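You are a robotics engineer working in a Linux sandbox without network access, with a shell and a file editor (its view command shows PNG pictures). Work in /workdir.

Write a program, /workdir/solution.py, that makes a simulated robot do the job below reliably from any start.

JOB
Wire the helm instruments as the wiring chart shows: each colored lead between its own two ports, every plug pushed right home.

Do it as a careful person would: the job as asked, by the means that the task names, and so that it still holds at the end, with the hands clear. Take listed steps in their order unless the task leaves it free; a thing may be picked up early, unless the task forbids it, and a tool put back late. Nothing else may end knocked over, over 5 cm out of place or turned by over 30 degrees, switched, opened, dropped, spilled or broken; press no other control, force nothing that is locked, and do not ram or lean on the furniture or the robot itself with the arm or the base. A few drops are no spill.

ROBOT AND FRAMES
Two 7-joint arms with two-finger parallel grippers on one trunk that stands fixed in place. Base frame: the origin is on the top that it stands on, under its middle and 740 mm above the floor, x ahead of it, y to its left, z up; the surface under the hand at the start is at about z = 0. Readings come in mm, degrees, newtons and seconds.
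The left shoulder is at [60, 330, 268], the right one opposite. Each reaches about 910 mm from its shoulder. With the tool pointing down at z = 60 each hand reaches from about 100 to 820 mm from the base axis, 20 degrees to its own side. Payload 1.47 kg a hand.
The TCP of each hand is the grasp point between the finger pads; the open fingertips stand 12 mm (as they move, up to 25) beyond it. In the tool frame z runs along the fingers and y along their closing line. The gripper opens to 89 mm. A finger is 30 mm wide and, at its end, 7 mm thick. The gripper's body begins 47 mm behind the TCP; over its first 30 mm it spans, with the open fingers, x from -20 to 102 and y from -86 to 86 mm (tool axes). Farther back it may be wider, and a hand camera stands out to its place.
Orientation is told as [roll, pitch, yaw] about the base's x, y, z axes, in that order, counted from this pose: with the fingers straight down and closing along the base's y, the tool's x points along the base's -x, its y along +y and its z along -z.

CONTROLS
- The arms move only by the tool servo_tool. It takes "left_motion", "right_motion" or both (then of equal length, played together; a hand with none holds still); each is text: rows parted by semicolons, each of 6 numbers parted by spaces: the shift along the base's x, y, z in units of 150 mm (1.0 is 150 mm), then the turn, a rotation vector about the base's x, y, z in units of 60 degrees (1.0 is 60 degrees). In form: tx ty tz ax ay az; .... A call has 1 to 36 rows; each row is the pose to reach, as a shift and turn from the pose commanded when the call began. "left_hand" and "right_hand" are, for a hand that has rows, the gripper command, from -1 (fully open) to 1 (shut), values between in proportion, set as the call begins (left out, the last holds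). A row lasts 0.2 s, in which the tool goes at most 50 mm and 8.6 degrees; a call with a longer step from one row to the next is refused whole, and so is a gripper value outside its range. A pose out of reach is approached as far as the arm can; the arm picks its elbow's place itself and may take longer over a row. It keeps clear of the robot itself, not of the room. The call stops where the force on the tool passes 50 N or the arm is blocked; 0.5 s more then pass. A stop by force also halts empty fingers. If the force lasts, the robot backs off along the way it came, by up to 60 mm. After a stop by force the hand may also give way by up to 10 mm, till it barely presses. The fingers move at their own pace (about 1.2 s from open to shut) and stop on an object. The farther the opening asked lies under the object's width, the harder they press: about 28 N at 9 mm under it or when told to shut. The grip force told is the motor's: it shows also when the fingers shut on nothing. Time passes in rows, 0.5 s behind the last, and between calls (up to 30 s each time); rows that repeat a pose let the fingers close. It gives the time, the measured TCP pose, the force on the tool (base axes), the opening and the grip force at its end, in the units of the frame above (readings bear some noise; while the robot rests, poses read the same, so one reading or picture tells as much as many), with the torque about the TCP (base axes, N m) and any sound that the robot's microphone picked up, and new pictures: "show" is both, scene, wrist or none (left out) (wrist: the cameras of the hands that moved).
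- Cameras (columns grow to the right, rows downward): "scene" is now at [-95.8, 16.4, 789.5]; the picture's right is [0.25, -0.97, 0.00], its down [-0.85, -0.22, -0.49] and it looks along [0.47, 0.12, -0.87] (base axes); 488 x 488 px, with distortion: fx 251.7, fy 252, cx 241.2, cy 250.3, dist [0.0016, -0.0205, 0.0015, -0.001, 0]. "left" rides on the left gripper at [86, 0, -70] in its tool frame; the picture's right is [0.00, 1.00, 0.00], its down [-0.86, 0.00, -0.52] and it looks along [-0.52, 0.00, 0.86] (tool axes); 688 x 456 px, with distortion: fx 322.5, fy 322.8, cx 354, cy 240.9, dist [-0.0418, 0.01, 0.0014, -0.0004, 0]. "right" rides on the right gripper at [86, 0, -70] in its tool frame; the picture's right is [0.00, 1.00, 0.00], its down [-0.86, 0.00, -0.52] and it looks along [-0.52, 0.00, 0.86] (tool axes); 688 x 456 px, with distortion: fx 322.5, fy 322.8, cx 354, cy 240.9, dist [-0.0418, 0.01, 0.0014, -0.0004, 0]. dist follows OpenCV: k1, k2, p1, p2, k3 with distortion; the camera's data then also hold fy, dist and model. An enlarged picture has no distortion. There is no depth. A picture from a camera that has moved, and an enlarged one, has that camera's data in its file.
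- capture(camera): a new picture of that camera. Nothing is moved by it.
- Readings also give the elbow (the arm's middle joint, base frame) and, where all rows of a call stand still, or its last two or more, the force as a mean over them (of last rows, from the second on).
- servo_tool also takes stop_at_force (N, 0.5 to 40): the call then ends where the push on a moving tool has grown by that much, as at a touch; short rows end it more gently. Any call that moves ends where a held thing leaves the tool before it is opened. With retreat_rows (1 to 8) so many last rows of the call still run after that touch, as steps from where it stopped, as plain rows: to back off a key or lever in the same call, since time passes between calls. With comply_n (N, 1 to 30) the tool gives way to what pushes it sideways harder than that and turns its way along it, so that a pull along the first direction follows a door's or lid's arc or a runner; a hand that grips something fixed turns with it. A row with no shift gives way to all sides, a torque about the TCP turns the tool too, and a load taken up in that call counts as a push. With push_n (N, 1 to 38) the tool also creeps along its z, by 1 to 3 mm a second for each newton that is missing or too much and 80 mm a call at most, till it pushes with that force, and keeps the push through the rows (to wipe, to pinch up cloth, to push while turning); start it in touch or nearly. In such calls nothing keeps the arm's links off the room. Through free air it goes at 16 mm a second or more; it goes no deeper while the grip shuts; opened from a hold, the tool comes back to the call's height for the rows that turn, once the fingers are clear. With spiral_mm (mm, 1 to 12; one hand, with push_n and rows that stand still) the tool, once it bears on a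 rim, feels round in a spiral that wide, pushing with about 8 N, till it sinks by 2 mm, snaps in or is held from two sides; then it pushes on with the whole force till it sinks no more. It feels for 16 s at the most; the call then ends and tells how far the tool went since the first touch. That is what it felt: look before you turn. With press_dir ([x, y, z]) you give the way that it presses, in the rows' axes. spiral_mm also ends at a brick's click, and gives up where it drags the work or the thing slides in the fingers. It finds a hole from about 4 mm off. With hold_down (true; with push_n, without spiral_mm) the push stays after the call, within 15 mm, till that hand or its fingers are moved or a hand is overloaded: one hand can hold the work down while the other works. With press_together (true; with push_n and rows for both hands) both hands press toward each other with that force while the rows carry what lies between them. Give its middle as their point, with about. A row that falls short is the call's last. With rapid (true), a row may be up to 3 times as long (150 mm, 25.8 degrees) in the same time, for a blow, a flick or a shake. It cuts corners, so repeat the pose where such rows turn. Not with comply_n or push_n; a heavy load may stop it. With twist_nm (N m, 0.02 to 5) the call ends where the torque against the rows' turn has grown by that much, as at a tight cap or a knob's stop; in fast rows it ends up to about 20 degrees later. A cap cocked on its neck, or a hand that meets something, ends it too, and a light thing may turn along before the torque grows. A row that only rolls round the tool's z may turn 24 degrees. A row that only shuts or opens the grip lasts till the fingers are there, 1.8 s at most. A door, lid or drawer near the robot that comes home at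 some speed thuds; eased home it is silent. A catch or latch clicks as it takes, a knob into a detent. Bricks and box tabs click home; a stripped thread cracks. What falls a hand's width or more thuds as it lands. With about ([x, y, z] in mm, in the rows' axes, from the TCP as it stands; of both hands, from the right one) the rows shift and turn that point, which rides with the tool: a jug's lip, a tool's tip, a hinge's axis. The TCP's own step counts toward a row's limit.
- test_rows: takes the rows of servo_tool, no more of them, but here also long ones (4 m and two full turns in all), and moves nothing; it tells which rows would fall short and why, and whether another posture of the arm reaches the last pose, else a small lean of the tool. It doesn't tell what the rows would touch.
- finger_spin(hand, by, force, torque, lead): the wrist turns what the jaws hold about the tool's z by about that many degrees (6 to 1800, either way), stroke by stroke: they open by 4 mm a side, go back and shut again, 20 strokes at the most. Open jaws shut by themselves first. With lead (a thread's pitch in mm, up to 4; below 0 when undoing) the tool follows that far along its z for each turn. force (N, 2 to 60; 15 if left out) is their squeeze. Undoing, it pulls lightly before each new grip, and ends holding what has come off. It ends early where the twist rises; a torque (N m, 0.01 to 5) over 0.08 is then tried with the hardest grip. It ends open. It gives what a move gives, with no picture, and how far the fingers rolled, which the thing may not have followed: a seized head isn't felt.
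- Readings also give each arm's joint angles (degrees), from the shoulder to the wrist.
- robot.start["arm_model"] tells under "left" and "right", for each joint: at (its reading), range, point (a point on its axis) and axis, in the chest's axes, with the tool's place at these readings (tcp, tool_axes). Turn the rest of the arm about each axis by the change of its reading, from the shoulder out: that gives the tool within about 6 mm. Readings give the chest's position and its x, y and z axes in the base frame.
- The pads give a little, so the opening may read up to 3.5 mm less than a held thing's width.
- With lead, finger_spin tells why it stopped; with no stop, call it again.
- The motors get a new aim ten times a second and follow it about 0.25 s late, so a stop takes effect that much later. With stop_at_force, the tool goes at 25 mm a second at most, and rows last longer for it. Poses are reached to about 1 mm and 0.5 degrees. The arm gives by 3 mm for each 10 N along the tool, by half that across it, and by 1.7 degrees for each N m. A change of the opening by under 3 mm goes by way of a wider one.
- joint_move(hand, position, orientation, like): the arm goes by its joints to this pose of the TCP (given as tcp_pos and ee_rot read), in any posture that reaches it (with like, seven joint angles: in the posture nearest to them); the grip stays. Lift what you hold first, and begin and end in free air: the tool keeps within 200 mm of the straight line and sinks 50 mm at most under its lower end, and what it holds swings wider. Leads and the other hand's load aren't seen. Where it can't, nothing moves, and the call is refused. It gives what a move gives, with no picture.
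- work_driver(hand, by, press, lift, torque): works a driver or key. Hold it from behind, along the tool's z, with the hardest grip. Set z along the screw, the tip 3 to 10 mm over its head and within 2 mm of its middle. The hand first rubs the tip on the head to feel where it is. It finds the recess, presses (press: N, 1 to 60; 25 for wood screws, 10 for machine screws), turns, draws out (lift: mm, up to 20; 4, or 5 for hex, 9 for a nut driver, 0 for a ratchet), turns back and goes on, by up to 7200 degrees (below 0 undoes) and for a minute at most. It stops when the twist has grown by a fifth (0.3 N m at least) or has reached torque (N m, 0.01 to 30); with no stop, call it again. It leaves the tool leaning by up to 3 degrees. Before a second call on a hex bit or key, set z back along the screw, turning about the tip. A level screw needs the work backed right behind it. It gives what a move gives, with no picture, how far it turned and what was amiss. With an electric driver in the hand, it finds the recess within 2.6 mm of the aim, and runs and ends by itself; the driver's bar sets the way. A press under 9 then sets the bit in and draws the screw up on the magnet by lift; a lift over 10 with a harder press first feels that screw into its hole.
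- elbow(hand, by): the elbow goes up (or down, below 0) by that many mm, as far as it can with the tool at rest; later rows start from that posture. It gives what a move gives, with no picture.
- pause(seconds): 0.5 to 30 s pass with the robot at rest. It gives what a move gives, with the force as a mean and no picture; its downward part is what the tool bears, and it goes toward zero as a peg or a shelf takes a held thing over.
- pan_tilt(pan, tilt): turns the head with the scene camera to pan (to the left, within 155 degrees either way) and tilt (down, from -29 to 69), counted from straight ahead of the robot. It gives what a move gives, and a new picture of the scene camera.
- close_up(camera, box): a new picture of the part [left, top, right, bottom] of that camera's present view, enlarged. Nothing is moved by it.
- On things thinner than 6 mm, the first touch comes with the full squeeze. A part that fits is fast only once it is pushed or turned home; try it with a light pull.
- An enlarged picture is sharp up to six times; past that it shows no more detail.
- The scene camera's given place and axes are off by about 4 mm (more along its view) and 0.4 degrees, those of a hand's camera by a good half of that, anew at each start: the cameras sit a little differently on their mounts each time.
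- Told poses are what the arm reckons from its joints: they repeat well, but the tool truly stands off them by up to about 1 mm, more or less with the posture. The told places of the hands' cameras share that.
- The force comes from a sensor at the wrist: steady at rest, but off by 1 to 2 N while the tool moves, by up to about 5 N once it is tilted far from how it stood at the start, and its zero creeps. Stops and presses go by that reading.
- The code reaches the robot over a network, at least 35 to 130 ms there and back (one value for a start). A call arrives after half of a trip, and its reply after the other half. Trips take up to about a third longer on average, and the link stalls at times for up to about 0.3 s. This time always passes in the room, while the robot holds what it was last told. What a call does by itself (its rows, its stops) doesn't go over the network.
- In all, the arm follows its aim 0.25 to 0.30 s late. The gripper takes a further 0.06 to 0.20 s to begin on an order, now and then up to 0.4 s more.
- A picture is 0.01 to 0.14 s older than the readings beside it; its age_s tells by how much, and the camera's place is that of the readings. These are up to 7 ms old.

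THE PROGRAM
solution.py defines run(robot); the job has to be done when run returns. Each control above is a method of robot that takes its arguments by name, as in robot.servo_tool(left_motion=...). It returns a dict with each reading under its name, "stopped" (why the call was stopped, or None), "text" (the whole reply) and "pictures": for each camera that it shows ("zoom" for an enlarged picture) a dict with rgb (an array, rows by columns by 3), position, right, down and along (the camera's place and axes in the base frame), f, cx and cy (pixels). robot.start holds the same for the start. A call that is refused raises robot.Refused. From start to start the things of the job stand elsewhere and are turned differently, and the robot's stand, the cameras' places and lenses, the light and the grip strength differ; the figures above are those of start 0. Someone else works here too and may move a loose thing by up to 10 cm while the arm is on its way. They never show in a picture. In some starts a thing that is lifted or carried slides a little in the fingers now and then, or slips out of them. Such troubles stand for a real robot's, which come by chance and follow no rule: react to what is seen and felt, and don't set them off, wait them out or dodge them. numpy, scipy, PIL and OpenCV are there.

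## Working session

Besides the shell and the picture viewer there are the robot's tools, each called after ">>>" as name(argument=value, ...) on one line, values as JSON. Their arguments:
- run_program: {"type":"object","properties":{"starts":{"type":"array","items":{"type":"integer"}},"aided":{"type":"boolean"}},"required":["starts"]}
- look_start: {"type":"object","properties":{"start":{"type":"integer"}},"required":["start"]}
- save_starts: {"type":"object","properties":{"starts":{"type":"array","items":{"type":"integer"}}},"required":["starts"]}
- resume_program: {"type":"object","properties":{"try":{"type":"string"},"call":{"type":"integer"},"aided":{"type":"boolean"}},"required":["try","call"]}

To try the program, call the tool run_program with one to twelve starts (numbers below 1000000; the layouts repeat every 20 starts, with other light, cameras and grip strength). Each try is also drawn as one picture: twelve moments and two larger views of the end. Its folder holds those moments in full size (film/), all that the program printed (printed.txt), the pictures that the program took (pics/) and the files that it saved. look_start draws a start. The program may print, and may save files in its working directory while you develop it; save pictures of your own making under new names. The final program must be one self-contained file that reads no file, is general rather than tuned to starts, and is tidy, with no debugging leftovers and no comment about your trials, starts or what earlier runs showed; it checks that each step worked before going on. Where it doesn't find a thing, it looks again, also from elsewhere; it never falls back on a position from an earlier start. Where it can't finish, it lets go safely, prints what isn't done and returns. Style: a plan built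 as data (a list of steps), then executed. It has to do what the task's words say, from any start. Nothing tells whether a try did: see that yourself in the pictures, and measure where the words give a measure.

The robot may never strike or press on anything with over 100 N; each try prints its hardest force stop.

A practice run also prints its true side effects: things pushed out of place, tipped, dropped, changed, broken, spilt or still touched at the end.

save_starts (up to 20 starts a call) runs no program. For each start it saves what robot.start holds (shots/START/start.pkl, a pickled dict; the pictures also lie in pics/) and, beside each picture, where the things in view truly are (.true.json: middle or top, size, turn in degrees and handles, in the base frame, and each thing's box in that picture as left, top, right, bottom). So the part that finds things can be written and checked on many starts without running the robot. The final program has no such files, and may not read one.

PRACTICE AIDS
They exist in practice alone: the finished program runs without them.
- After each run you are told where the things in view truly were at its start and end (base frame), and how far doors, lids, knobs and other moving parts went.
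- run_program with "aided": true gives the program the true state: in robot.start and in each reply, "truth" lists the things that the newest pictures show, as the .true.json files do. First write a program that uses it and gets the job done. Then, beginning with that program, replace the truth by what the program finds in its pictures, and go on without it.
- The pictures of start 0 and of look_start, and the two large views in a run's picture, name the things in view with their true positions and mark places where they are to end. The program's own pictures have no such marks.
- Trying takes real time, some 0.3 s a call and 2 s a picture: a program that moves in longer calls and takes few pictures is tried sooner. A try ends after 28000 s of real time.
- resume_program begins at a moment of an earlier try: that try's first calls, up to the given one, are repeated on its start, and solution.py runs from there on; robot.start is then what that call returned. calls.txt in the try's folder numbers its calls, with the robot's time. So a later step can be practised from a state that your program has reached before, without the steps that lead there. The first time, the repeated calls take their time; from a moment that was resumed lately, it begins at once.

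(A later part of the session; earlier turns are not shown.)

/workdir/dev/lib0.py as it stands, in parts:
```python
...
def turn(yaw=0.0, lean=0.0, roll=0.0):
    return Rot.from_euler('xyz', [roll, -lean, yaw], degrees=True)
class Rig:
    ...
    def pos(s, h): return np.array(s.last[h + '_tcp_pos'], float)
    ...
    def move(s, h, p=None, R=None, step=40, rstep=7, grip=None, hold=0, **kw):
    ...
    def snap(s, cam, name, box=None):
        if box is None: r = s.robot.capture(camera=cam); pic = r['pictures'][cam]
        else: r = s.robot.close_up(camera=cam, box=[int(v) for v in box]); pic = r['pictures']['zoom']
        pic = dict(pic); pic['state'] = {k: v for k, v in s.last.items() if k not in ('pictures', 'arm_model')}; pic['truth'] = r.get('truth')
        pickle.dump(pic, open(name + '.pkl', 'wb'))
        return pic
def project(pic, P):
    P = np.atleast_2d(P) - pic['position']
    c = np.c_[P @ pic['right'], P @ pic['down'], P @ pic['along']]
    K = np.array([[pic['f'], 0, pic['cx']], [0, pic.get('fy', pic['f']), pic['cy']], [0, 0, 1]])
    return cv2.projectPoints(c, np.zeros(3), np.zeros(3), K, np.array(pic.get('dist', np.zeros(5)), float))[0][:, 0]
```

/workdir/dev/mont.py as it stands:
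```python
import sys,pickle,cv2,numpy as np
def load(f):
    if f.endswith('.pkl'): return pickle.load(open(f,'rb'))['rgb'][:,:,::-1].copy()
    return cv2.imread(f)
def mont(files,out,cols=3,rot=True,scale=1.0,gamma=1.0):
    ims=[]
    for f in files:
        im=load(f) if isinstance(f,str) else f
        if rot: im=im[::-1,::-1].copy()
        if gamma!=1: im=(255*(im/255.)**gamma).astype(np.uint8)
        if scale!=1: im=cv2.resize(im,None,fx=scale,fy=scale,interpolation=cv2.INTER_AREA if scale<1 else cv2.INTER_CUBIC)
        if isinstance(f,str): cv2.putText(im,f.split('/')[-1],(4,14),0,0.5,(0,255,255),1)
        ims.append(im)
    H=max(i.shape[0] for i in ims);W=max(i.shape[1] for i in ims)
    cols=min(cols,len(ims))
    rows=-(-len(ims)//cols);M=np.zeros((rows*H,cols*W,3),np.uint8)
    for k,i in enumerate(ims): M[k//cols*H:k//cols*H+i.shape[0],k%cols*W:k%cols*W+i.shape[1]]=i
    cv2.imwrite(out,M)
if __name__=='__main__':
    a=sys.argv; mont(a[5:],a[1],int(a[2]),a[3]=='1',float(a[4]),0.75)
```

```bash
cd /workdir; d=$(ls -d runs/* | tail -1); grep -v '^move' $d/printed.txt | cut -c1-420;  grep -B1 -A2 '^PUSH' $d/printed.txt | grep '^move' | cut -c1-190; python3 dev/mont.py tmp/m.png 3 1 0.8 $d/ready_{left,right}.pkl $d/end_left.pkl $d/[yrg]_far.pkl $d/[yg]_in1.pkl $d/g_out.pkl
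```

```text
[58.2, -44.9, -20.7, 139.6, -14.6, 83.7, -135.1] [22.1, -41.6, 4.5, 140.3, 3.1, 81.1, -155.0] [-14.9, 486.0, 509.9] [-86.1, -385.1, 521.9]
NOISE 0 [300.3, -199.9, 299.6] [0.0, 0.0, 0.0]
NOISE 0 [300.3, -199.9, 299.6] [0.0, 0.0, 0.0]
NOISE 0.1 [300.3, -199.9, 299.6] [0.0, 0.0, 0.0]
NOISE -0.1 [300.3, -199.9, 299.6] [0.0, 0.0, 0.0]
NOISE 0.3 [300.3, -199.9, 299.6] [0.0, 0.0, 0.0]
NOISE -0.3 [300.3, -199.9, 299.6] [0.0, 0.0, 0.0]
NOISE 1 [301.2, -199.8, 299.4] [0.0, 0.0, 0.0]
NOISE -1 [300.4, -200.0, 299.6] [0.0, 0.0, 0.0]
NOISE 3 [303.0, -200.3, 299.9] [0.0, 0.0, 0.0]
NOISE -3 [300.1, -199.8, 299.6] [0.0, 0.0, 0.0]
NOISE 10 [310.7, -199.6, 299.9] [0.0, 0.0, 0.0]
NOISE -10 [300.3, -200.4, 299.5] [0.0, 0.0, 0.0]
NOISE 0 [300.6, -200.4, 299.7] [0.0, 0.0, 0.0]
TEST [380, 500] 1 every row is in reach ['stopped', 'text', 'every row is in reach', 'truth', 'pictures']
TEST [380, 500] -1 left hand would fall short: row 4, 5, 6, 7, 8, 9, 10, 11, 12, 13, 14, 15, 16, 17, 18, 19, 20, 21 (row 4: joint 7 at its end (1 is at the shoulder); short by 2.0 mm and 8.0 degrees; another posture of the arm reaches the last pose) 
TEST [380, 330] 1 every row is in reach 
TEST [380, 330] -1 left hand would fall short: row 7, 8, 9, 10, 11, 12, 13, 14, 15, 16, 17, 18, 19, 20, 21, 22, 23, 24, 25 (row 7: joint 7 at its end (1 is at the shoulder); short by 0.0 mm and 9.0 degrees; another posture of the arm reaches the last pose) 
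TEST [380, 150] 1 every row is in reach 
TEST [380, 150] -1 left hand would fall short: row 10, 11, 12, 13, 14, 15, 16, 17, 18, 19, 20, 21, 22, 23, 24, 25, 26, 27 (row 10: joint 7 at its end (1 is at the shoulder); short by 0.0 mm and 11.0 degrees; another posture of the arm reaches the last pose) 
TEST [380, -100] 1 left hand would fall short: row 36 (row 36: the arm would meet the robot's body; short by 0.0 mm and 9.0 degrees; another posture of the arm reaches the last pose) 
TEST [380, -100] -1 left hand would fall short: row 11, 12, 13, 14, 15, 16, 17, 18, 19, 20, 21, 22, 23, 24, 25, 26, 27, 28 (row 11: joint 7 at its end (1 is at the shoulder); short by 0.0 mm and 7.0 degrees; another posture of the arm reaches the last pose) 
TEST [250, 150] 1 every row is in reach 
TEST [250, 150] -1 left hand would fall short: row 11, 12, 13, 14, 15, 16, 17, 18, 19, 20, 21, 22, 23, 24, 25, 26, 27, 28, 29, 30 (row 11: joint 2, 7 at its end (1 is at the shoulder); short by 1.0 mm and 5.0 degrees; another posture of the arm reaches the last pose) 
TEST [460, -400] 1 left hand would fall short: row 1, 2, 3, 4, 5, 6, 7, 8, 9, 10, 11, 12, 13, 14, 15, 16, 17, 18, 19, 20, 21, 22, 23, 24, 25, 26, 27, 28, 29, 30, 31, 32, 33, 34, 35, 36 (row 1: the arm would meet the other arm; short by 238.0 mm and 0.0 degrees; no clear posture reaches the last pose from here) 
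TEST [460, -400] -1 left hand would fall short: row 1, 2, 3, 4, 5, 6, 7, 8, 9, 10, 11, 12, 13, 14, 15, 16, 17, 18, 19, 20, 21, 22, 23, 24, 25, 26, 27, 28, 29, 30, 31, 32, 33, 34, 35, 36 (row 1: the arm would meet the other arm; short by 238.0 mm and 0.0 degrees; no clear posture reaches the last pose from here) 
8.750757694244385
PUSH {} [10.1  0.4 -0.7] [-21.7, -4.4, 10.8] ['heard: snap']
PUSH {} [11.4  0.4 -1.7] [-29.3, -4.5, 12.6] []
TRUTH [([418.0, 58.0, 8.0], 90), ([465.0, -63.0, 41.0], 92)]
TRUTH [([418.0, 58.0, 8.0], 90), ([465.0, -63.0, 41.0], 92)]
[18.6, -42.0, 6.8, 140.1, 4.8, 81.0, -156.9]
PUSH {'comply_n': 2} [9.7 0.2 0.7] [-20.3, -1.0, 2.1] ['heard: snap']
PUSH {'comply_n': 2} [10.6  0.3  0.6] [-30.1, -1.2, 1.3] []
TRUTH [([465.0, 20.0, 43.0], 88), ([295.0, -235.0, 8.0], 90)]
TRUTH [([465.0, 20.0, 42.0], 89), ([295.0, -235.0, 8.0], 90)]
[13.6, -42.0, 10.3, 139.4, 6.9, 81.2, -159.7]
PUSH {'spiral_mm': 3} [13.6  0.3  0.8] [-1.8, 0.4, 0.6] ['the left tool went since the first touch: [6.5, 0.0, 0.8]', 'heard: snap', 'stopped in row 8 (left hand): it sank and bears again, or is held from two sides; the commanded pose is now the measured one']
PUSH {'spiral_mm': 3} [14.6  0.8  1.6] [-1.9, 0.0, -0.6] ['the left tool went since the first touch: [0.9, 0.3, 0.4]', 'stopped in row 8 (left hand): it sank and bears again, or is held from two sides; the commanded pose is now the measured one']
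TRUTH [([416.0, 512.0, 8.0], 90), ([467.0, 300.0, 43.0], 87)]
TRUTH [([416.0, 512.0, 8.0], 90), ([467.0, 300.0, 43.0], 88)]
[68.7, -48.1, -27.0, 139.1, -20.2, 85.9, -128.9]
move right [445.8 -64.   62.2] -> [459.8, -62.9, 62.0] [-0.3, 1.2, 0.1] F [-21.7, -4.4, 10.8] T [-0.09, 0.18, -0.09] gap 16.0 27.9 stop None t 29.1
move right [459.8 -62.9  62. ] -> [461.1, -62.9, 61.0] [-0.4, 2.0, 0.3] F [-29.3, -4.5, 12.6] T [-0.1, 0.43, -0.11] gap 16.0 27.8 stop None t 31.3
move right [461.1 -62.9  61. ] -> [461.0, -63.0, 61.0] [-0.4, 2.1, 0.3] F [0.0, -0.1, 0.2] T [0.01, -0.02, 0.0] gap 31.5 0.0 stop None t 33.2
move right [446.6  19.4  61.7] -> [460.0, 19.7, 63.0] [-0.3, 1.4, 0.7] F [-20.3, -1.0, 2.1] T [-0.01, 0.19, -0.07] gap 16.0 29.0 stop None t 50.8
move right [460.   19.7  63. ] -> [460.9, 19.8, 62.9] [-0.6, 2.7, 0.9] F [-30.1, -1.2, 1.3] T [-0.02, 0.42, -0.11] gap 16.0 28.3 stop None t 53.1
move right [460.9  19.8  62.9] -> [460.8, 19.8, 62.9] [-0.5, 2.6, 0.8] F [-0.3, -0.2, 0.4] T [0.01, -0.06, 0.0] gap 31.5 0.0 stop None t 55.4
move left [442.5 298.9  62.5] -> [459.3, 299.8, 63.3] [0.6, 2.2, -0.4] F [-1.8, 0.4, 0.6] T [0.02, -0.05, 0.01] gap 16.8 28.1 stop stopped in row 8 (left hand): it sank and bears again, or i
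move left [459.3 299.8  63.3] -> [460.3, 300.3, 64.1] [0.1, 4.6, -0.8] F [-1.9, 0.0, -0.6] T [0.02, -0.09, 0.02] gap 16.8 28.3 stop stopped in row 8 (left hand): it sank and bears again, or 
move left [460.3 300.3  64.1] -> [459.9, 300.2, 64.4] [0.0, 4.8, -0.8] F [0.1, 0.0, 0.1] T [-0.01, 0.03, 0.0] gap 31.9 0.1 stop None t 90.5
```

View /workdir/tmp/m.png

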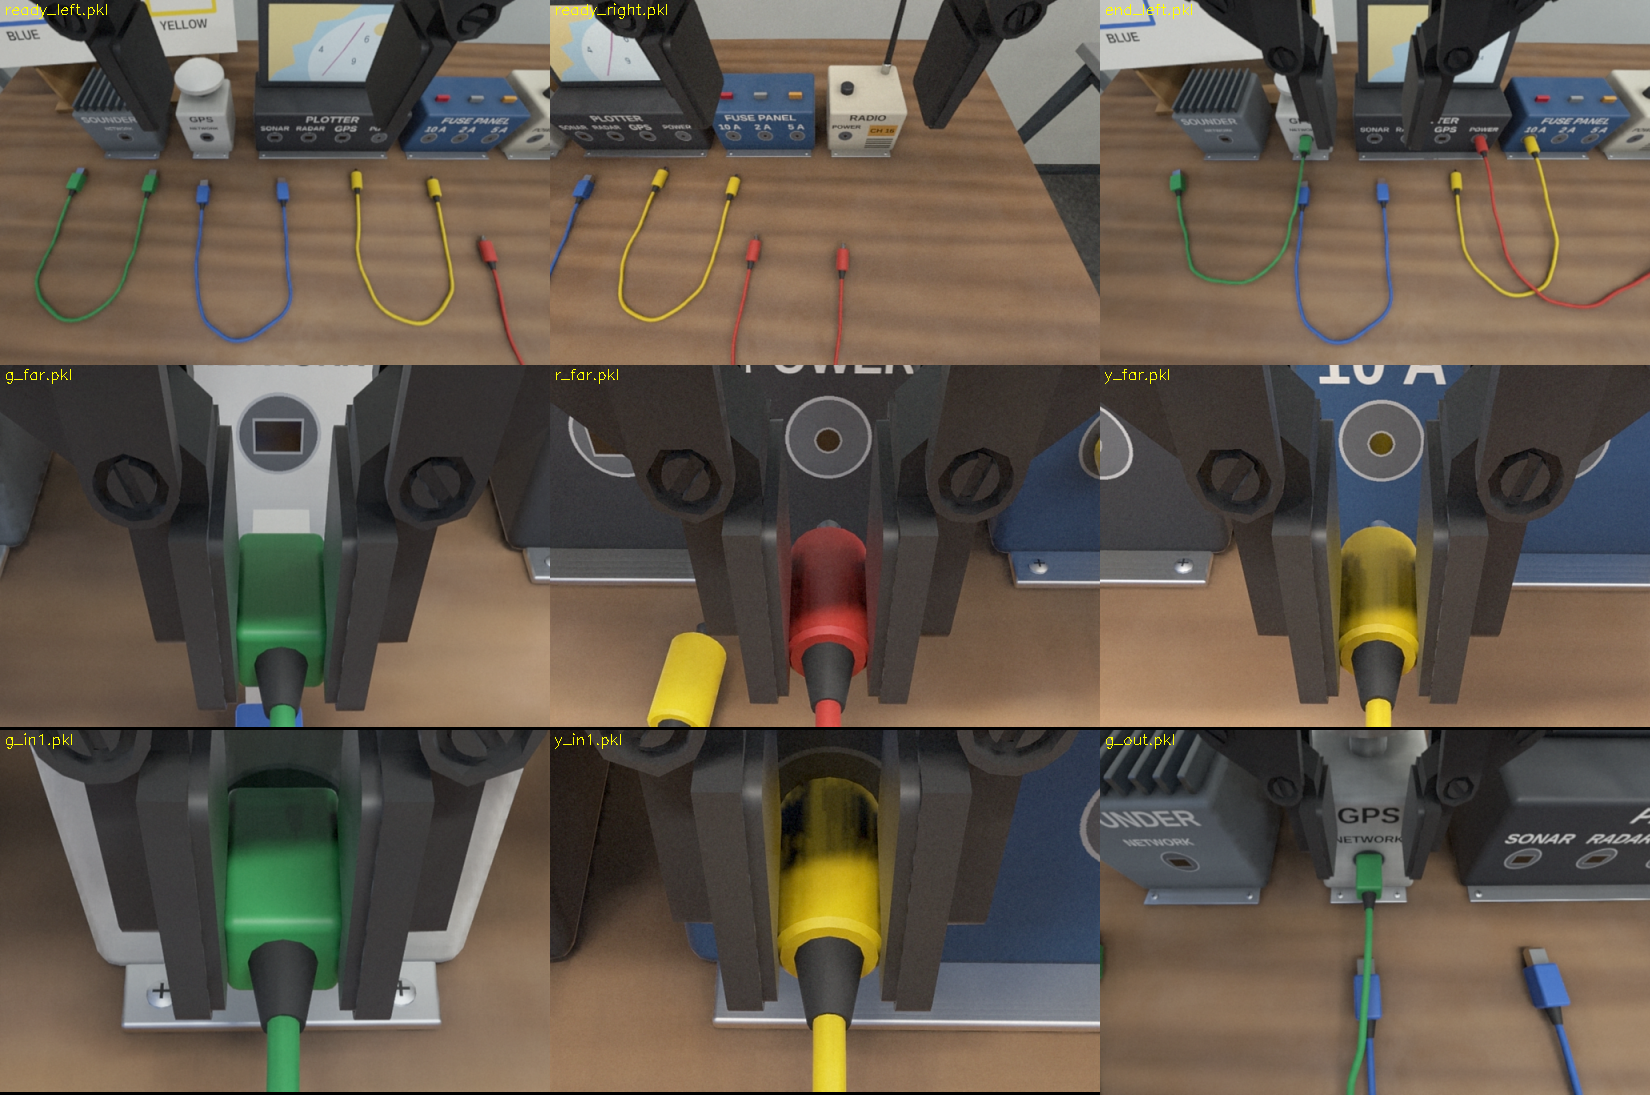

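```bash
cd /workdir; cat dev/lib0.py > solution.py; cat >> solution.py <<'EOF'
def gapcmd(mm): return float(np.clip(1 - 2 * mm / 88.8, -1, 1))
def run(robot):
    g = Rig(robot)
    S = dict(left=1, right=-1)
    order = ['left', 'right'] if g.pos('left')[1] < 200 else ['right', 'left']
    for h in order: g.move(h, [300, 200 * S[h], 300], turn(0))
    things = []
    for h in S: things += g.snap(h, 'ready_' + h)['truth']
    for h in S:
        g.move(h, [300, 220 * S[h], 330], turn(0, 45))
        p = g.snap(h, 'chart_' + h); H, W = p['rgb'].shape[:2]
        u, v = p['cx'], p['cy'] + 0.3 * p['f']; w = 0.62 * p['f']
        g.snap(h, 'fing_' + h, [u - w, v - w * H / W, u + w, min(H, v + w * H / W)])
        g.move(h, [320, 180 * S[h], 170], turn(0, 35))
        g.snap(h, 'ports_' + h)
        g.snap(h, 'ports0_' + h, [0, H / 4, W * 0.55, H * 0.8]); g.snap(h, 'ports1_' + h, [W * 0.45, H / 4, W, H * 0.8])
        g.move(h, [300, 250 * S[h], 300], turn(0))
    for h, name in (('left', 'blue'), ('left', 'green'), ('right', 'red'), ('right', 'yellow')):
        t = [t for t in things if t['name'] == name + ' plug' and t['centre'][0] < 430]
        if not t: continue
        c, yaw = np.array(t[0]['centre']), t[0]['yaw'] + 90
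        R = turn(yaw); d = R.apply([1, 0, 0])
        if h == 'left': c = c - 2 * d
        p = np.r_[c[:2], 29] - 5 * d
        g.move(h, p + [0, 0, 70], R, grip=gapcmd(34), hold=1)
        pic = g.snap(h, 'hover_' + name); u, v = project(pic, c)[0]
        g.snap(h, 'hoverz_' + name, [u - 135, v - 90, u + 135, v + 90])
        g.move(h, p, R, step=20, hold=1)
        g.move(h, None, None, grip=1)
        g.move(h, p + [0, 0, 50], R, step=20, hold=1)
        u, v = pic['cx'], min(pic['cy'] + 0.34 * pic['f'], H - 90)
        g.snap(h, 'held_' + name, [u - 135, v - 90, u + 135, v + 90])
        g.move(h, p, R, step=20, hold=1)
        g.move(h, None, None, grip=gapcmd(34))
        g.move(h, p + [0, 0, 100], R)
        if name == 'green' or name == 'blue': g.move(h, [300, 300 * S[h], 300], turn(0))
EOF
```

```text
(no output)
```

>>> run_program(starts=[1,2,4,5,6,7,9,12,13,15,17,19], aided=true)

```text
start 1: the program ran to its end; ended at 60 s after 62 calls; force stops 0; side effects: none; picture: runs/008_start1/film.png
truly, at the start (base frame, mm): blue lead middle [272.0, 96.0, 3.0]; blue plug middle [404.0, 127.0, 8.0], turned -104.0 degrees; blue plug middle [375.0, 7.0, 8.0], turned -104.0 degrees; green lead middle [290.0, 386.0, 3.0]; green plug middle [424.0, 408.0, 8.0], turned -108.0 degrees; green plug middle [387.0, 290.0, 8.0], turned -108.0 degrees; red lead middle [288.0, -175.0, 3.0]; red plug middle [403.0, -106.0, 8.0], turned -86.0 degrees; red plug middle [411.0, -229.0, 8.0], turned -86.0 degrees; yellow lead middle [242.0, -102.0, 5.0]; yellow plug middle [368.0, -56.0, 8.0], turned -97.0 degrees; yellow plug middle [353.0, -178.0, 8.0], turned -98.0 degrees; wiring chart middle [693.0, 379.0, 186.0], turned -91.0 degrees
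truly, at the end (base frame, mm): blue lead middle [272.0, 96.0, 3.0]; blue plug middle [404.0, 127.0, 8.0], turned -104.0 degrees; blue plug middle [375.0, 7.0, 8.0], turned -104.0 degrees; green lead middle [291.0, 386.0, 4.0]; green plug middle [425.0, 408.0, 8.0], turned -108.0 degrees; green plug middle [387.0, 290.0, 8.0], turned -108.0 degrees; red lead middle [288.0, -175.0, 3.0]; red plug middle [403.0, -106.0, 8.0], turned -87.0 degrees; red plug middle [411.0, -229.0, 8.0], turned -86.0 degrees; yellow lead middle [242.0, -102.0, 5.0]; yellow plug middle [369.0, -56.0, 8.0], turned -97.0 degrees; yellow plug middle [353.0, -178.0, 8.0], turned -97.0 degrees; wiring chart middle [693.0, 379.0, 186.0], turned -91.0 degrees
02, 0.0] gap 17.1 27.7 stop None t 35.1
move left [417.5 410.9  29. ] -> [417.4, 411.1, 27.8] [0.0, -0.3, -17.9] F [0.0, 0.0, -0.1] T [0.0, 0.0, 0.0] gap 33.9 0.0 stop None t 36.3
move left [417.3 410.2 129. ] -> [416.7, 409.7, 130.0] [-0.2, -0.2, -17.9] F [0.0, 0.1, -0.3] T [-0.01, 0.0, -0.01] gap 33.9 0.1 stop None t 37.5
move left [300. 300. 300.] -> [300.1, 299.7, 299.4] [0.5, 0.1, 0.0] F [-0.1, -0.1, -0.2] T [0.01, -0.01, 0.0] gap 33.9 0.1 stop None t 39.3
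move right [ 398.  -106.3   99. ] -> [398.4, -106.2, 98.7] [-0.1, -0.3, 3.9] F [0.0, -0.1, 0.1] T [0.01, -0.01, 0.0] gap 33.9 0.1 stop None t 41.5
move right [ 398.  -106.3   29. ] -> [397.8, -106.2, 28.7] [-0.1, -0.2, 3.9] F [0.1, -0.2, 0.1] T [0.03, 0.01, 0.01] gap 33.9 0.2 stop None t 43.2
move right [ 397.8 -106.2   28.7] -> [397.8, -106.3, 28.7] [-0.1, 0.0, 3.9] F [-0.1, -0.2, 0.1] T [0.02, -0.02, 0.01] gap 15.9 27.5 stop None t 44.6
move right [ 398.  -106.3   79. ] -> [398.4, -106.6, 78.8] [-0.1, 0.0, 3.9] F [-0.1, -0.2, -0.3] T [0.03, -0.02, 0.0] gap 15.9 27.4 stop None t 46.0
move right [ 398.  -106.3   29. ] -> [397.6, -106.6, 29.2] [0.3, 0.3, 4.0] F [0.0, 0.0, 0.1] T [0.01, 0.0, 0.0] gap 15.9 27.7 stop None t 47.5
move right [ 397.6 -106.6   29.2] -> [397.6, -106.7, 29.2] [0.3, 0.3, 4.0] F [0.0, -0.2, 0.0] T [0.02, 0.0, 0.0] gap 33.6 0.0 stop None t 48.7
move right [ 398.  -106.3  129. ] -> [398.1, -106.3, 130.0] [0.0, -0.2, 4.0] F [-0.1, -0.3, 0.3] T [0.05, -0.01, 0.0] gap 33.6 0.1 stop None t 49.9
move right [363.  -55.4  99. ] -> [363.0, -54.5, 98.2] [-0.2, -0.1, -7.0] F [-0.1, 0.0, 0.2] T [0.01, -0.03, 0.01] gap 33.6 0.0 stop None t 51.1
move right [363.  -55.4  29. ] -> [362.5, -56.0, 28.3] [0.1, 0.3, -7.0] F [-0.1, 0.0, 0.2] T [0.01, -0.02, 0.01] gap 33.6 0.1 stop None t 52.9
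move right [362.5 -56.   28.3] -> [362.5, -56.0, 29.4] [0.1, 0.3, -7.0] F [-0.2, 0.1, 0.2] T [0.0, -0.01, 0.0] gap 15.9 28.1 stop None t 54.5
move right [363.  -55.4  79. ] -> [363.4, -54.8, 78.7] [0.0, -0.1, -7.0] F [-0.1, 0.1, 0.0] T [-0.01, -0.03, 0.01] gap 15.9 28.0 stop None t 55.9
move right [363.  -55.4  29. ] -> [363.3, -55.5, 29.3] [0.0, -0.1, -6.9] F [-0.9, 0.4, 1.7] T [0.04, -0.01, 0.01] gap 15.9 27.5 stop None t 57.3
move right [363.3 -55.5  29.3] -> [363.1, -56.0, 28.9] [0.0, -0.1, -6.9] F [-0.1, -0.2, 0.1] T [0.02, -0.01, 0.01] gap 33.6 0.2 stop None t 58.5
move right [363.  -55.4 129. ] -> [363.2, -55.3, 128.7] [0.1, -0.2, -7.0] F [0.0, 0.0, 0.2] T [0.0, 0.01, 0.01] gap 33.6 0.2 stop None t 59.8

start 2: the program ran to its end; ended at 62 s after 62 calls; force stops 0; side effects: none; picture: runs/008_start2/film.png
truly, at the start (base frame, mm): blue lead middle [244.0, 79.0, 5.0]; blue plug middle [363.0, 145.0, 8.0], turned -87.0 degrees; blue plug middle [368.0, 21.0, 8.0], turned -88.0 degrees; green lead middle [281.0, 107.0, 3.0]; green plug middle [393.0, 181.0, 8.0], turned -85.0 degrees; green plug middle [410.0, 58.0, 8.0], turned -84.0 degrees; red lead middle [258.0, -270.0, 3.0]; red plug middle [390.0, -254.0, 8.0], turned -109.0 degrees; red plug middle [350.0, -370.0, 8.0], turned -111.0 degrees; yellow lead middle [268.0, -143.0, 3.0]; yellow plug middle [362.0, -54.0, 8.0], turned -74.0 degrees; yellow plug middle [404.0, -168.0, 8.0], turned -75.0 degrees
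truly, at the end (base frame, mm): blue lead middle [245.0, 79.0, 5.0]; blue plug middle [364.0, 144.0, 8.0], turned -90.0 degrees; blue plug middle [368.0, 21.0, 8.0], turned -88.0 degrees; green lead middle [281.0, 108.0, 3.0]; green plug middle [393.0, 181.0, 8.0], turned -85.0 degrees; green plug middle [410.0, 58.0, 8.0], turned -84.0 degrees; red lead middle [258.0, -271.0, 3.0]; red plug middle [391.0, -254.0, 8.0], turned -109.0 degrees; red plug middle [350.0, -370.0, 8.0], turned -111.0 degrees; yellow lead middle [268.0, -143.0, 3.0]; yellow plug middle [361.0, -53.0, 8.0], turned -74.0 degrees; yellow plug middle [404.0, -168.0, 8.0], turned -75.0 degrees; wiring chart middle [675.0, 340.0, 186.0], turned -86.0 degrees
 gap 16.6 28.2 stop None t 35.5
move left [386.3 180.9  29.6] -> [386.1, 180.9, 28.4] [-0.2, -0.1, 4.9] F [-0.1, 0.1, -0.1] T [-0.01, -0.02, 0.0] gap 34.0 0.2 stop None t 36.7
move left [386.  180.4 129. ] -> [385.9, 180.4, 129.7] [0.1, -0.1, 5.0] F [0.2, 0.1, 0.1] T [-0.01, 0.03, 0.0] gap 34.0 0.1 stop None t 37.9
move left [300. 300. 300.] -> [299.3, 299.9, 299.4] [-0.4, 0.0, 0.2] F [0.2, -0.2, 0.3] T [0.03, 0.02, -0.01] gap 34.0 0.1 stop None t 39.7
move right [ 385.3 -252.4   99. ] -> [385.8, -251.6, 98.4] [-0.3, 0.2, -19.4] F [0.1, 0.2, 0.2] T [-0.03, 0.0, -0.01] gap 33.7 0.0 stop None t 41.7
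move right [ 385.3 -252.4   29. ] -> [384.8, -252.7, 29.5] [0.2, 0.1, -18.8] F [0.2, 0.0, -0.2] T [-0.01, 0.02, 0.0] gap 33.7 0.1 stop None t 43.6
move right [ 384.8 -252.7   29.5] -> [384.7, -252.8, 29.5] [0.2, 0.1, -18.8] F [0.2, 0.2, 0.0] T [-0.03, 0.01, 0.0] gap 15.9 27.5 stop None t 45.0
move right [ 385.3 -252.4   79. ] -> [386.1, -252.1, 79.0] [0.2, 0.2, -18.8] F [0.2, -0.3, -0.4] T [0.05, 0.03, 0.0] gap 15.9 28.2 stop None t 46.4
move right [ 385.3 -252.4   29. ] -> [385.4, -252.9, 29.4] [0.2, -0.2, -19.4] F [-0.1, -0.6, 3.2] T [-0.01, 0.03, 0.01] gap 15.9 27.5 stop None t 47.9
move right [ 385.4 -252.9   29.4] -> [385.3, -252.9, 28.2] [-0.3, -0.3, -19.4] F [-0.1, 0.0, -0.1] T [0.01, -0.01, 0.0] gap 33.7 0.0 stop None t 49.5
move right [ 385.3 -252.4  129. ] -> [385.1, -252.4, 129.3] [0.4, 0.0, -18.8] F [-0.1, -0.1, 0.1] T [0.03, -0.02, 0.0] gap 33.7 0.0 stop None t 50.8
move right [357.2 -55.4  99. ] -> [356.9, -54.7, 98.9] [-0.1, 0.2, 15.8] F [0.3, -0.1, 0.0] T [0.02, 0.03, -0.01] gap 33.7 0.1 stop None t 52.9
move right [357.2 -55.4  29. ] -> [357.6, -56.7, 28.6] [-0.1, -0.2, 16.2] F [0.0, 0.0, -0.1] T [0.0, -0.01, 0.0] gap 33.7 0.0 stop None t 54.7
move right [357.6 -56.7  28.6] -> [357.6, -56.7, 28.6] [-0.1, -0.2, 16.2] F [0.1, 0.0, 0.0] T [-0.01, 0.0, 0.0] gap 15.9 27.8 stop None t 56.1
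move right [357.2 -55.4  79. ] -> [357.1, -54.9, 79.9] [0.0, -0.1, 16.2] F [-0.2, 0.1, -0.2] T [-0.01, -0.03, 0.0] gap 15.9 28.2 stop None t 57.5
move right [357.2 -55.4  29. ] -> [357.0, -55.4, 28.6] [-0.2, 0.0, 15.8] F [0.3, 0.3, 0.3] T [-0.04, 0.03, 0.0] gap 15.9 27.4 stop None t 59.0
move right [357.  -55.4  28.6] -> [357.0, -55.4, 28.6] [-0.2, 0.0, 15.8] F [0.1, 0.3, 0.4] T [-0.04, 0.01, 0.0] gap 33.7 0.1 stop None t 60.4
move right [357.2 -55.4 129. ] -> [357.5, -54.7, 128.8] [0.3, 0.3, 15.8] F [0.0, 0.0, 0.0] T [0.01, 0.0, -0.01] gap 33.7 0.0 stop None t 61.6

start 4: the program ran to its end; ended at 66 s after 62 calls; force stops 0; side effects: none; picture: runs/008_start4/film.png
truly, at the start (base frame, mm): blue lead middle [284.0, 150.0, 3.0]; blue plug middle [396.0, 228.0, 8.0], turned -82.0 degrees; blue plug middle [412.0, 105.0, 8.0], turned -82.0 degrees; green lead middle [298.0, 424.0, 3.0]; green plug middle [413.0, 497.0, 8.0], turned -85.0 degrees; green plug middle [424.0, 373.0, 8.0], turned -85.0 degrees; red lead middle [258.0, -172.0, 3.0]; red plug middle [391.0, -150.0, 8.0], turned -108.0 degrees; red plug middle [352.0, -268.0, 8.0], turned -108.0 degrees; yellow lead middle [205.0, 34.0, 4.0]; yellow plug middle [320.0, 104.0, 8.0], turned -86.0 degrees; yellow plug middle [327.0, -20.0, 8.0], turned -86.0 degrees; wiring chart middle [699.0, 459.0, 186.0], turned -89.0 degrees
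truly, at the end (base frame, mm): blue lead middle [284.0, 148.0, 3.0]; blue plug middle [396.0, 229.0, 8.0], turned -82.0 degrees; blue plug middle [410.0, 106.0, 8.0], turned -74.0 degrees; green lead middle [298.0, 425.0, 3.0]; green plug middle [413.0, 497.0, 8.0], turned -85.0 degrees; green plug middle [424.0, 373.0, 8.0], turned -85.0 degrees; red lead middle [258.0, -171.0, 3.0]; red plug middle [390.0, -149.0, 8.0], turned -108.0 degrees; red plug middle [352.0, -268.0, 8.0], turned -108.0 degrees; yellow lead middle [205.0, 34.0, 4.0]; yellow plug middle [321.0, 103.0, 8.0], turned -85.0 degrees; yellow plug middle [327.0, -21.0, 8.0], turned -85.0 degrees
 t 38.7
move left [406.1 496.2  29.2] -> [406.1, 496.2, 29.2] [0.1, 0.2, 4.6] F [0.2, -0.1, -0.5] T [0.01, 0.02, 0.01] gap 34.0 0.1 stop None t 40.0
move left [406.  496.4 129. ] -> [406.4, 495.9, 128.9] [-0.1, -0.1, 5.0] F [0.1, 0.4, -0.7] T [-0.06, 0.01, 0.0] gap 34.0 0.0 stop None t 41.2
move left [300. 300. 300.] -> [299.1, 299.6, 299.3] [0.3, -0.4, 0.3] F [0.0, -0.2, -0.4] T [0.02, 0.0, 0.01] gap 34.0 0.0 stop None t 43.4
move right [ 386.2 -148.5   99. ] -> [385.7, -148.3, 99.3] [-0.4, -0.1, -18.2] F [-0.2, 0.1, 0.0] T [-0.02, -0.02, 0.01] gap 34.3 0.0 stop None t 45.6
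move right [ 386.2 -148.5   29. ] -> [386.0, -149.2, 29.1] [0.2, -0.1, -17.7] F [-0.3, 0.3, -0.1] T [-0.05, -0.04, 0.01] gap 34.3 0.0 stop None t 47.5
move right [ 386.  -149.2   29.1] -> [385.9, -149.2, 28.9] [0.2, -0.1, -17.7] F [-0.2, 0.2, -0.1] T [-0.04, -0.03, 0.01] gap 15.9 24.4 stop None t 48.9
move right [ 386.2 -148.5   79. ] -> [387.2, -148.7, 79.2] [0.1, 0.2, -18.2] F [-0.1, 0.3, -0.5] T [-0.05, -0.02, 0.01] gap 15.9 25.4 stop None t 50.3
move right [ 386.2 -148.5   29. ] -> [385.7, -147.7, 28.9] [-0.3, -0.2, -18.2] F [-0.3, 0.2, 0.1] T [-0.02, -0.02, 0.01] gap 15.9 24.9 stop None t 51.9
move right [ 385.7 -147.7   28.9] -> [385.8, -147.7, 28.9] [-0.3, -0.1, -18.2] F [-0.1, 0.1, 0.1] T [-0.02, -0.02, 0.01] gap 33.5 0.1 stop None t 53.1
move right [ 386.2 -148.5  129. ] -> [386.3, -148.8, 129.1] [0.3, 0.0, -17.9] F [-0.2, 0.2, -0.1] T [-0.04, -0.02, 0.02] gap 33.5 0.1 stop None t 54.6
move right [315.  103.7  99. ] -> [314.3, 103.7, 98.2] [-0.2, 0.1, 4.0] F [-0.3, -0.1, -0.1] T [0.0, -0.03, 0.01] gap 33.5 0.1 stop None t 56.8
move right [315.  103.7  29. ] -> [315.3, 103.0, 29.6] [0.2, -0.2, 3.9] F [-0.2, 0.3, -0.2] T [-0.05, -0.04, 0.01] gap 33.5 0.1 stop None t 58.6
move right [315.3 103.   29.6] -> [315.2, 104.1, 30.0] [0.2, -0.2, 3.9] F [-0.4, 0.2, 0.4] T [-0.03, -0.05, 0.01] gap 15.9 24.9 stop None t 60.0
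move right [315.  103.7  79. ] -> [315.2, 103.4, 78.8] [-0.3, 0.1, 4.0] F [-0.4, 0.2, -0.1] T [-0.03, -0.05, 0.0] gap 15.9 24.9 stop None t 61.5
move right [315.  103.7  29. ] -> [315.3, 104.1, 29.8] [0.3, 0.1, 4.0] F [-0.1, 1.0, 1.6] T [-0.04, -0.01, 0.01] gap 15.9 24.8 stop None t 63.0
move right [315.3 104.1  29.8] -> [315.2, 104.3, 29.4] [0.3, 0.1, 4.0] F [-0.4, 1.1, 1.6] T [-0.04, -0.02, 0.0] gap 33.5 0.1 stop None t 64.2
move right [315.  103.7 129. ] -> [314.4, 102.2, 129.0] [0.0, -0.2, 4.0] F [-0.6, 0.2, 0.2] T [-0.04, -0.09, 0.01] gap 33.5 0.1 stop None t 65.6

start 5: the program ran to its end; ended at 59 s after 62 calls; force stops 0; side effects: none; picture: runs/008_start5/film.png
truly, at the start (base frame, mm): blue lead middle [261.0, 47.0, 3.0]; blue plug middle [368.0, 130.0, 8.0], turned -79.0 degrees; blue plug middle [391.0, 8.0, 8.0], turned -79.0 degrees; green lead middle [226.0, 240.0, 3.0]; green plug middle [341.0, 311.0, 8.0], turned -85.0 degrees; green plug middle [351.0, 188.0, 8.0], turned -85.0 degrees; red lead middle [237.0, -339.0, 3.0]; red plug middle [354.0, -273.0, 8.0], turned -88.0 degrees; red plug middle [358.0, -397.0, 8.0], turned -88.0 degrees; yellow lead middle [233.0, -90.0, 3.0]; yellow plug middle [356.0, -37.0, 8.0], turned -94.0 degrees; yellow plug middle [347.0, -161.0, 8.0], turned -94.0 degrees
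truly, at the end (base frame, mm): blue lead middle [261.0, 47.0, 3.0]; blue plug middle [369.0, 130.0, 8.0], turned -80.0 degrees; blue plug middle [391.0, 8.0, 8.0], turned -79.0 degrees; green lead middle [225.0, 240.0, 3.0]; green plug middle [340.0, 310.0, 8.0], turned -85.0 degrees; green plug middle [351.0, 188.0, 8.0], turned -85.0 degrees; red lead middle [238.0, -338.0, 3.0]; red plug middle [356.0, -273.0, 8.0], turned -88.0 degrees; red plug middle [358.0, -397.0, 8.0], turned -88.0 degrees; yellow lead middle [233.0, -89.0, 3.0]; yellow plug middle [357.0, -37.0, 8.0], turned -94.0 degrees; yellow plug middle [347.0, -161.0, 8.0], turned -94.0 degrees; wiring chart middle [699.0, 312.0, 186.0], turned -90.0 degrees
6.8 27.7 stop None t 34.8
move left [333.7 309.9  28.6] -> [333.6, 309.9, 28.5] [0.1, 0.1, 4.9] F [0.1, -0.5, 0.1] T [0.07, 0.01, 0.0] gap 34.0 0.1 stop None t 36.0
move left [334.  310.4 129. ] -> [334.1, 310.7, 129.8] [-0.1, -0.4, 4.9] F [0.1, 0.1, 0.1] T [-0.02, 0.02, 0.01] gap 34.0 0.1 stop None t 37.2
move left [300. 300. 300.] -> [299.7, 299.5, 299.4] [-0.2, -0.2, 0.3] F [0.2, -0.4, 0.1] T [0.06, 0.03, 0.01] gap 34.0 0.0 stop None t 38.8
move right [ 349.  -273.2   99. ] -> [349.9, -273.5, 98.4] [0.0, 0.1, 1.5] F [0.1, 0.5, 0.0] T [-0.06, 0.03, -0.01] gap 33.6 0.0 stop None t 40.7
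move right [ 349.  -273.2   29. ] -> [348.3, -273.0, 29.8] [-0.1, 0.0, 2.0] F [0.0, 0.2, 0.4] T [-0.01, -0.01, 0.0] gap 33.6 0.0 stop None t 42.4
move right [ 348.3 -273.    29.8] -> [348.3, -273.1, 29.7] [-0.1, 0.0, 2.5] F [0.0, 0.3, 0.3] T [-0.02, 0.01, -0.01] gap 16.0 27.8 stop None t 43.8
move right [ 349.  -273.2   79. ] -> [349.2, -273.6, 79.0] [-0.1, 0.0, 2.0] F [-0.1, 0.2, -0.2] T [-0.03, -0.01, -0.01] gap 16.0 28.3 stop None t 45.2
move right [ 349.  -273.2   29. ] -> [350.1, -272.9, 29.7] [0.4, -0.2, 1.9] F [0.3, 0.2, 2.2] T [-0.01, -0.03, -0.02] gap 16.0 27.6 stop None t 46.6
move right [ 350.1 -272.9   29.7] -> [349.0, -272.9, 28.5] [0.4, -0.2, 1.9] F [-0.2, 0.3, 0.1] T [-0.03, -0.02, -0.01] gap 33.6 0.0 stop None t 47.8
move right [ 349.  -273.2  129. ] -> [349.1, -273.1, 129.1] [0.0, -0.2, 2.1] F [0.2, 0.2, 0.1] T [-0.02, 0.03, -0.01] gap 33.6 0.0 stop None t 49.0
move right [351.  -36.7  99. ] -> [350.9, -36.3, 98.6] [-0.4, 0.5, -4.3] F [-0.1, 0.2, 0.2] T [-0.02, -0.02, -0.02] gap 33.6 0.1 stop None t 51.1
move right [351.  -36.7  29. ] -> [351.0, -37.2, 29.2] [0.1, -0.1, -3.9] F [0.0, 0.2, 0.1] T [-0.01, 0.0, 0.0] gap 33.6 0.0 stop None t 52.8
move right [351.  -37.2  29.2] -> [351.1, -37.4, 29.2] [0.1, -0.1, -3.9] F [-0.2, 0.1, 0.2] T [-0.02, -0.02, 0.0] gap 16.0 28.4 stop None t 54.2
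move right [351.  -36.7  79. ] -> [351.1, -36.7, 79.7] [0.1, -0.1, -3.9] F [-0.1, 0.0, -0.4] T [0.01, -0.01, -0.01] gap 16.0 28.0 stop None t 55.6
move right [351.  -36.7  29. ] -> [351.2, -37.0, 29.3] [0.1, -0.2, -3.9] F [0.4, 0.7, 0.9] T [-0.02, -0.01, 0.0] gap 16.0 27.6 stop None t 57.0
move right [351.2 -37.   29.3] -> [351.3, -36.9, 28.3] [0.1, -0.2, -4.4] F [-0.2, 0.1, 0.3] T [-0.01, -0.03, -0.01] gap 33.6 0.0 stop None t 58.2
move right [351.  -36.7 129. ] -> [350.8, -36.9, 129.7] [0.1, -0.2, -3.8] F [-0.2, 0.3, -0.1] T [-0.03, -0.02, 0.0] gap 33.6 0.0 stop None t 59.4

start 6: the program ran to its end; ended at 50 s after 51 calls; force stops 0; side effects: none; picture: runs/008_start6/film.png
truly, at the start (base frame, mm): blue lead middle [240.0, 130.0, 3.0]; blue plug middle [332.0, 229.0, 8.0], turned -70.0 degrees; blue plug middle [375.0, 113.0, 8.0], turned -70.0 degrees; green lead middle [388.0, 216.0, 6.0]; green plug middle [477.0, 306.0, 8.0], turned -65.0 degrees; green plug middle [529.0, 194.0, 8.0], turned -65.0 degrees; red lead middle [206.0, -209.0, 3.0]; red plug middle [342.0, -189.0, 8.0], turned -105.0 degrees; red plug middle [298.0, -304.0, 8.0], turned -110.0 degrees; yellow lead middle [272.0, -84.0, 3.0]; yellow plug middle [371.0, 3.0, 8.0], turned -80.0 degrees; yellow plug middle [404.0, -117.0, 8.0], turned -74.0 degrees; wiring chart middle [689.0, 429.0, 186.0], turned -89.0 degrees
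truly, at the end (base frame, mm): blue lead middle [242.0, 130.0, 3.0]; blue plug middle [336.0, 230.0, 8.0], turned -68.0 degrees; blue plug middle [375.0, 113.0, 8.0], turned -70.0 degrees; green lead middle [371.0, 211.0, 6.0]; green plug middle [480.0, 299.0, 8.0], turned -63.0 degrees; green plug middle [492.0, 188.0, 8.0], turned -59.0 degrees; red lead middle [207.0, -208.0, 3.0]; red plug middle [343.0, -190.0, 8.0], turned -106.0 degrees; red plug middle [298.0, -304.0, 8.0], turned -109.0 degrees; yellow lead middle [272.0, -84.0, 4.0]; yellow plug middle [371.0, 3.0, 8.0], turned -80.0 degrees; yellow plug middle [404.0, -117.0, 8.0], turned -74.0 degrees
4, 0.02] gap 17.2 27.5 stop None t 24.5
move left [325.7 227.1  29.8] -> [325.6, 227.3, 28.9] [-0.1, -0.1, 19.7] F [0.4, -0.1, 0.7] T [-0.06, 0.01, 0.0] gap 34.0 0.2 stop None t 25.8
move left [325.4 226.6 129. ] -> [324.5, 226.4, 129.2] [0.2, -0.2, 20.2] F [0.0, -0.1, 0.1] T [0.01, 0.0, 0.0] gap 34.0 0.0 stop None t 27.0
move left [300. 300. 300.] -> [300.0, 299.7, 299.9] [-0.4, -0.1, 0.0] F [-0.2, 0.6, 0.0] T [-0.1, -0.04, -0.01] gap 34.0 0.1 stop None t 28.6
move right [ 337.2 -187.7   99. ] -> [337.4, -188.5, 99.0] [0.1, 0.2, -15.1] F [0.0, 0.0, 0.4] T [0.0, 0.0, 0.0] gap 33.6 0.0 stop None t 30.6
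move right [ 337.2 -187.7   29. ] -> [337.0, -187.1, 29.2] [-0.4, -0.2, -15.0] F [-0.2, 0.2, 0.4] T [-0.04, -0.02, 0.01] gap 33.6 0.1 stop None t 32.4
move right [ 337.  -187.1   29.2] -> [337.0, -187.2, 29.1] [-0.4, -0.2, -15.0] F [-0.4, 0.3, 0.0] T [-0.06, -0.04, 0.0] gap 16.1 28.1 stop None t 33.9
move right [ 337.2 -187.7   79. ] -> [337.3, -187.5, 79.7] [0.1, -0.1, -15.0] F [-0.1, 0.0, -0.3] T [0.0, -0.01, 0.0] gap 16.1 27.9 stop None t 35.3
move right [ 337.2 -187.7   29. ] -> [337.8, -188.3, 29.2] [0.1, -0.1, -15.1] F [-0.6, -0.5, 3.7] T [0.01, 0.0, 0.01] gap 16.1 27.8 stop None t 36.8
move right [ 337.8 -188.3   29.2] -> [337.3, -187.9, 28.7] [0.0, 0.3, -15.1] F [0.1, 0.2, 0.1] T [-0.04, 0.03, 0.0] gap 33.6 0.1 stop None t 38.0
move right [ 337.2 -187.7  129. ] -> [337.7, -188.0, 129.3] [0.2, -0.3, -15.1] F [0.4, 0.1, 0.4] T [-0.03, 0.06, 0.0] gap 33.6 0.1 stop None t 39.2
move right [366.1   2.1  99. ] -> [365.8, 2.4, 98.4] [0.0, 0.3, 10.1] F [-0.1, 0.4, 0.0] T [-0.06, -0.01, 0.0] gap 33.6 0.1 stop None t 41.2
move right [366.1   2.1  29. ] -> [365.7, 1.9, 29.0] [-0.1, -0.1, 10.0] F [-0.4, 0.1, -0.1] T [-0.03, -0.05, 0.0] gap 33.6 0.1 stop None t 43.0
move right [365.7   1.9  29. ] -> [366.5, 1.8, 29.1] [-0.1, -0.1, 10.0] F [0.1, -0.1, 0.1] T [0.0, 0.0, 0.0] gap 16.1 27.9 stop None t 44.4
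move right [366.1   2.1  79. ] -> [365.5, 1.9, 79.3] [-0.1, -0.1, 10.0] F [-0.1, 0.2, -0.1] T [-0.04, -0.02, 0.0] gap 16.1 28.2 stop None t 45.9
move right [366.1   2.1  29. ] -> [366.2, 2.8, 29.1] [0.2, 0.0, 9.9] F [0.1, -0.3, 1.5] T [-0.07, -0.05, -0.01] gap 16.1 28.5 stop None t 47.3
move right [366.2   2.8  29.1] -> [366.2, 2.8, 29.0] [0.2, 0.0, 10.0] F [-0.3, 0.1, 0.1] T [-0.02, -0.04, 0.0] gap 33.6 0.1 stop None t 48.6
move right [366.1   2.1 129. ] -> [366.1, 1.8, 129.1] [0.0, 0.0, 10.0] F [0.1, 0.2, -0.2] T [-0.04, 0.02, -0.01] gap 33.6 0.0 stop None t 49.8

start 7: the program ran to its end; ended at 62 s after 62 calls; force stops 0; side effects: none; picture: runs/008_start7/film.png
truly, at the start (base frame, mm): blue lead middle [231.0, 53.0, 3.0]; blue plug middle [334.0, 152.0, 8.0], turned -72.0 degrees; blue plug middle [356.0, 32.0, 8.0], turned -69.0 degrees; green lead middle [212.0, 244.0, 3.0]; green plug middle [311.0, 337.0, 8.0], turned -74.0 degrees; green plug middle [346.0, 218.0, 8.0], turned -74.0 degrees; red lead middle [253.0, -303.0, 3.0]; red plug middle [358.0, -219.0, 8.0], turned -79.0 degrees; red plug middle [383.0, -341.0, 8.0], turned -79.0 degrees; yellow lead middle [204.0, -81.0, 3.0]; yellow plug middle [331.0, -35.0, 8.0], turned -93.0 degrees; yellow plug middle [316.0, -139.0, 8.0], turned -91.0 degrees
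truly, at the end (base frame, mm): blue lead middle [230.0, 57.0, 3.0]; blue plug middle [335.0, 151.0, 8.0], turned -73.0 degrees; blue plug middle [356.0, 32.0, 8.0], turned -69.0 degrees; green lead middle [212.0, 244.0, 3.0]; green plug middle [311.0, 336.0, 8.0], turned -74.0 degrees; green plug middle [346.0, 218.0, 8.0], turned -74.0 degrees; red lead middle [254.0, -303.0, 3.0]; red plug middle [359.0, -219.0, 8.0], turned -80.0 degrees; red plug middle [383.0, -341.0, 8.0], turned -78.0 degrees; yellow lead middle [205.0, -80.0, 3.0]; yellow plug middle [331.0, -35.0, 8.0], turned -93.0 degrees; yellow plug middle [316.0, -139.0, 8.0], turned -89.0 degrees; wiring chart middle [680.0, 357.0, 186.0], turned -92.0 degrees
p 16.8 27.1 stop None t 36.2
move left [304.8 334.6  29.5] -> [304.5, 334.6, 28.6] [0.0, 0.0, 16.4] F [0.1, -0.4, -0.2] T [0.06, 0.01, 0.0] gap 33.9 0.2 stop None t 37.4
move left [304.3 335.1 129. ] -> [303.9, 335.4, 129.2] [0.0, -0.2, 15.9] F [0.3, -0.1, -0.1] T [0.04, 0.04, -0.01] gap 33.9 0.1 stop None t 38.6
move left [300. 300. 300.] -> [300.1, 300.0, 300.8] [-0.3, 0.2, -0.1] F [0.3, -0.3, -0.3] T [0.05, 0.04, 0.0] gap 33.9 0.1 stop None t 40.3
move right [ 353.1 -220.    99. ] -> [353.2, -220.4, 99.2] [-0.1, 0.0, 10.8] F [0.0, 0.2, 0.0] T [-0.02, -0.01, 0.01] gap 33.9 0.0 stop None t 42.3
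move right [ 353.1 -220.    29. ] -> [352.9, -219.8, 29.0] [0.0, 0.0, 11.3] F [-0.1, 0.1, 0.0] T [-0.01, -0.01, 0.0] gap 33.9 0.0 stop None t 44.1
move right [ 352.9 -219.8   29. ] -> [353.2, -219.8, 29.0] [0.1, 0.0, 11.3] F [-0.1, -0.3, 0.0] T [0.05, -0.04, -0.01] gap 15.9 27.8 stop None t 45.6
move right [ 353.1 -220.    79. ] -> [353.0, -219.9, 79.1] [0.0, 0.0, 10.9] F [-0.2, -0.2, -0.7] T [0.03, -0.02, -0.02] gap 15.9 27.9 stop None t 47.0
move right [ 353.1 -220.    29. ] -> [353.7, -220.1, 30.4] [0.1, 0.1, 10.8] F [-1.9, 0.2, 6.3] T [0.01, 0.12, 0.0] gap 15.9 28.0 stop None t 48.6
move right [ 353.7 -220.1   30.4] -> [353.9, -220.2, 30.5] [0.0, 0.0, 10.8] F [-0.3, -0.2, 0.0] T [0.03, -0.04, 0.0] gap 33.6 0.1 stop None t 50.2
move right [ 353.1 -220.   129. ] -> [351.9, -220.5, 127.6] [0.1, -0.3, 11.2] F [0.0, 0.1, 0.2] T [-0.01, 0.0, 0.0] gap 33.6 0.0 stop None t 51.5
move right [326.  -34.7  99. ] -> [325.9, -33.1, 98.4] [-0.1, 0.4, -2.6] F [-0.3, -0.2, -0.2] T [0.03, -0.04, 0.0] gap 33.6 0.0 stop None t 53.4
move right [326.  -34.7  29. ] -> [326.0, -36.0, 28.9] [-0.3, 0.0, -3.2] F [0.0, 0.1, -0.1] T [-0.01, 0.01, 0.0] gap 33.6 0.1 stop None t 55.3
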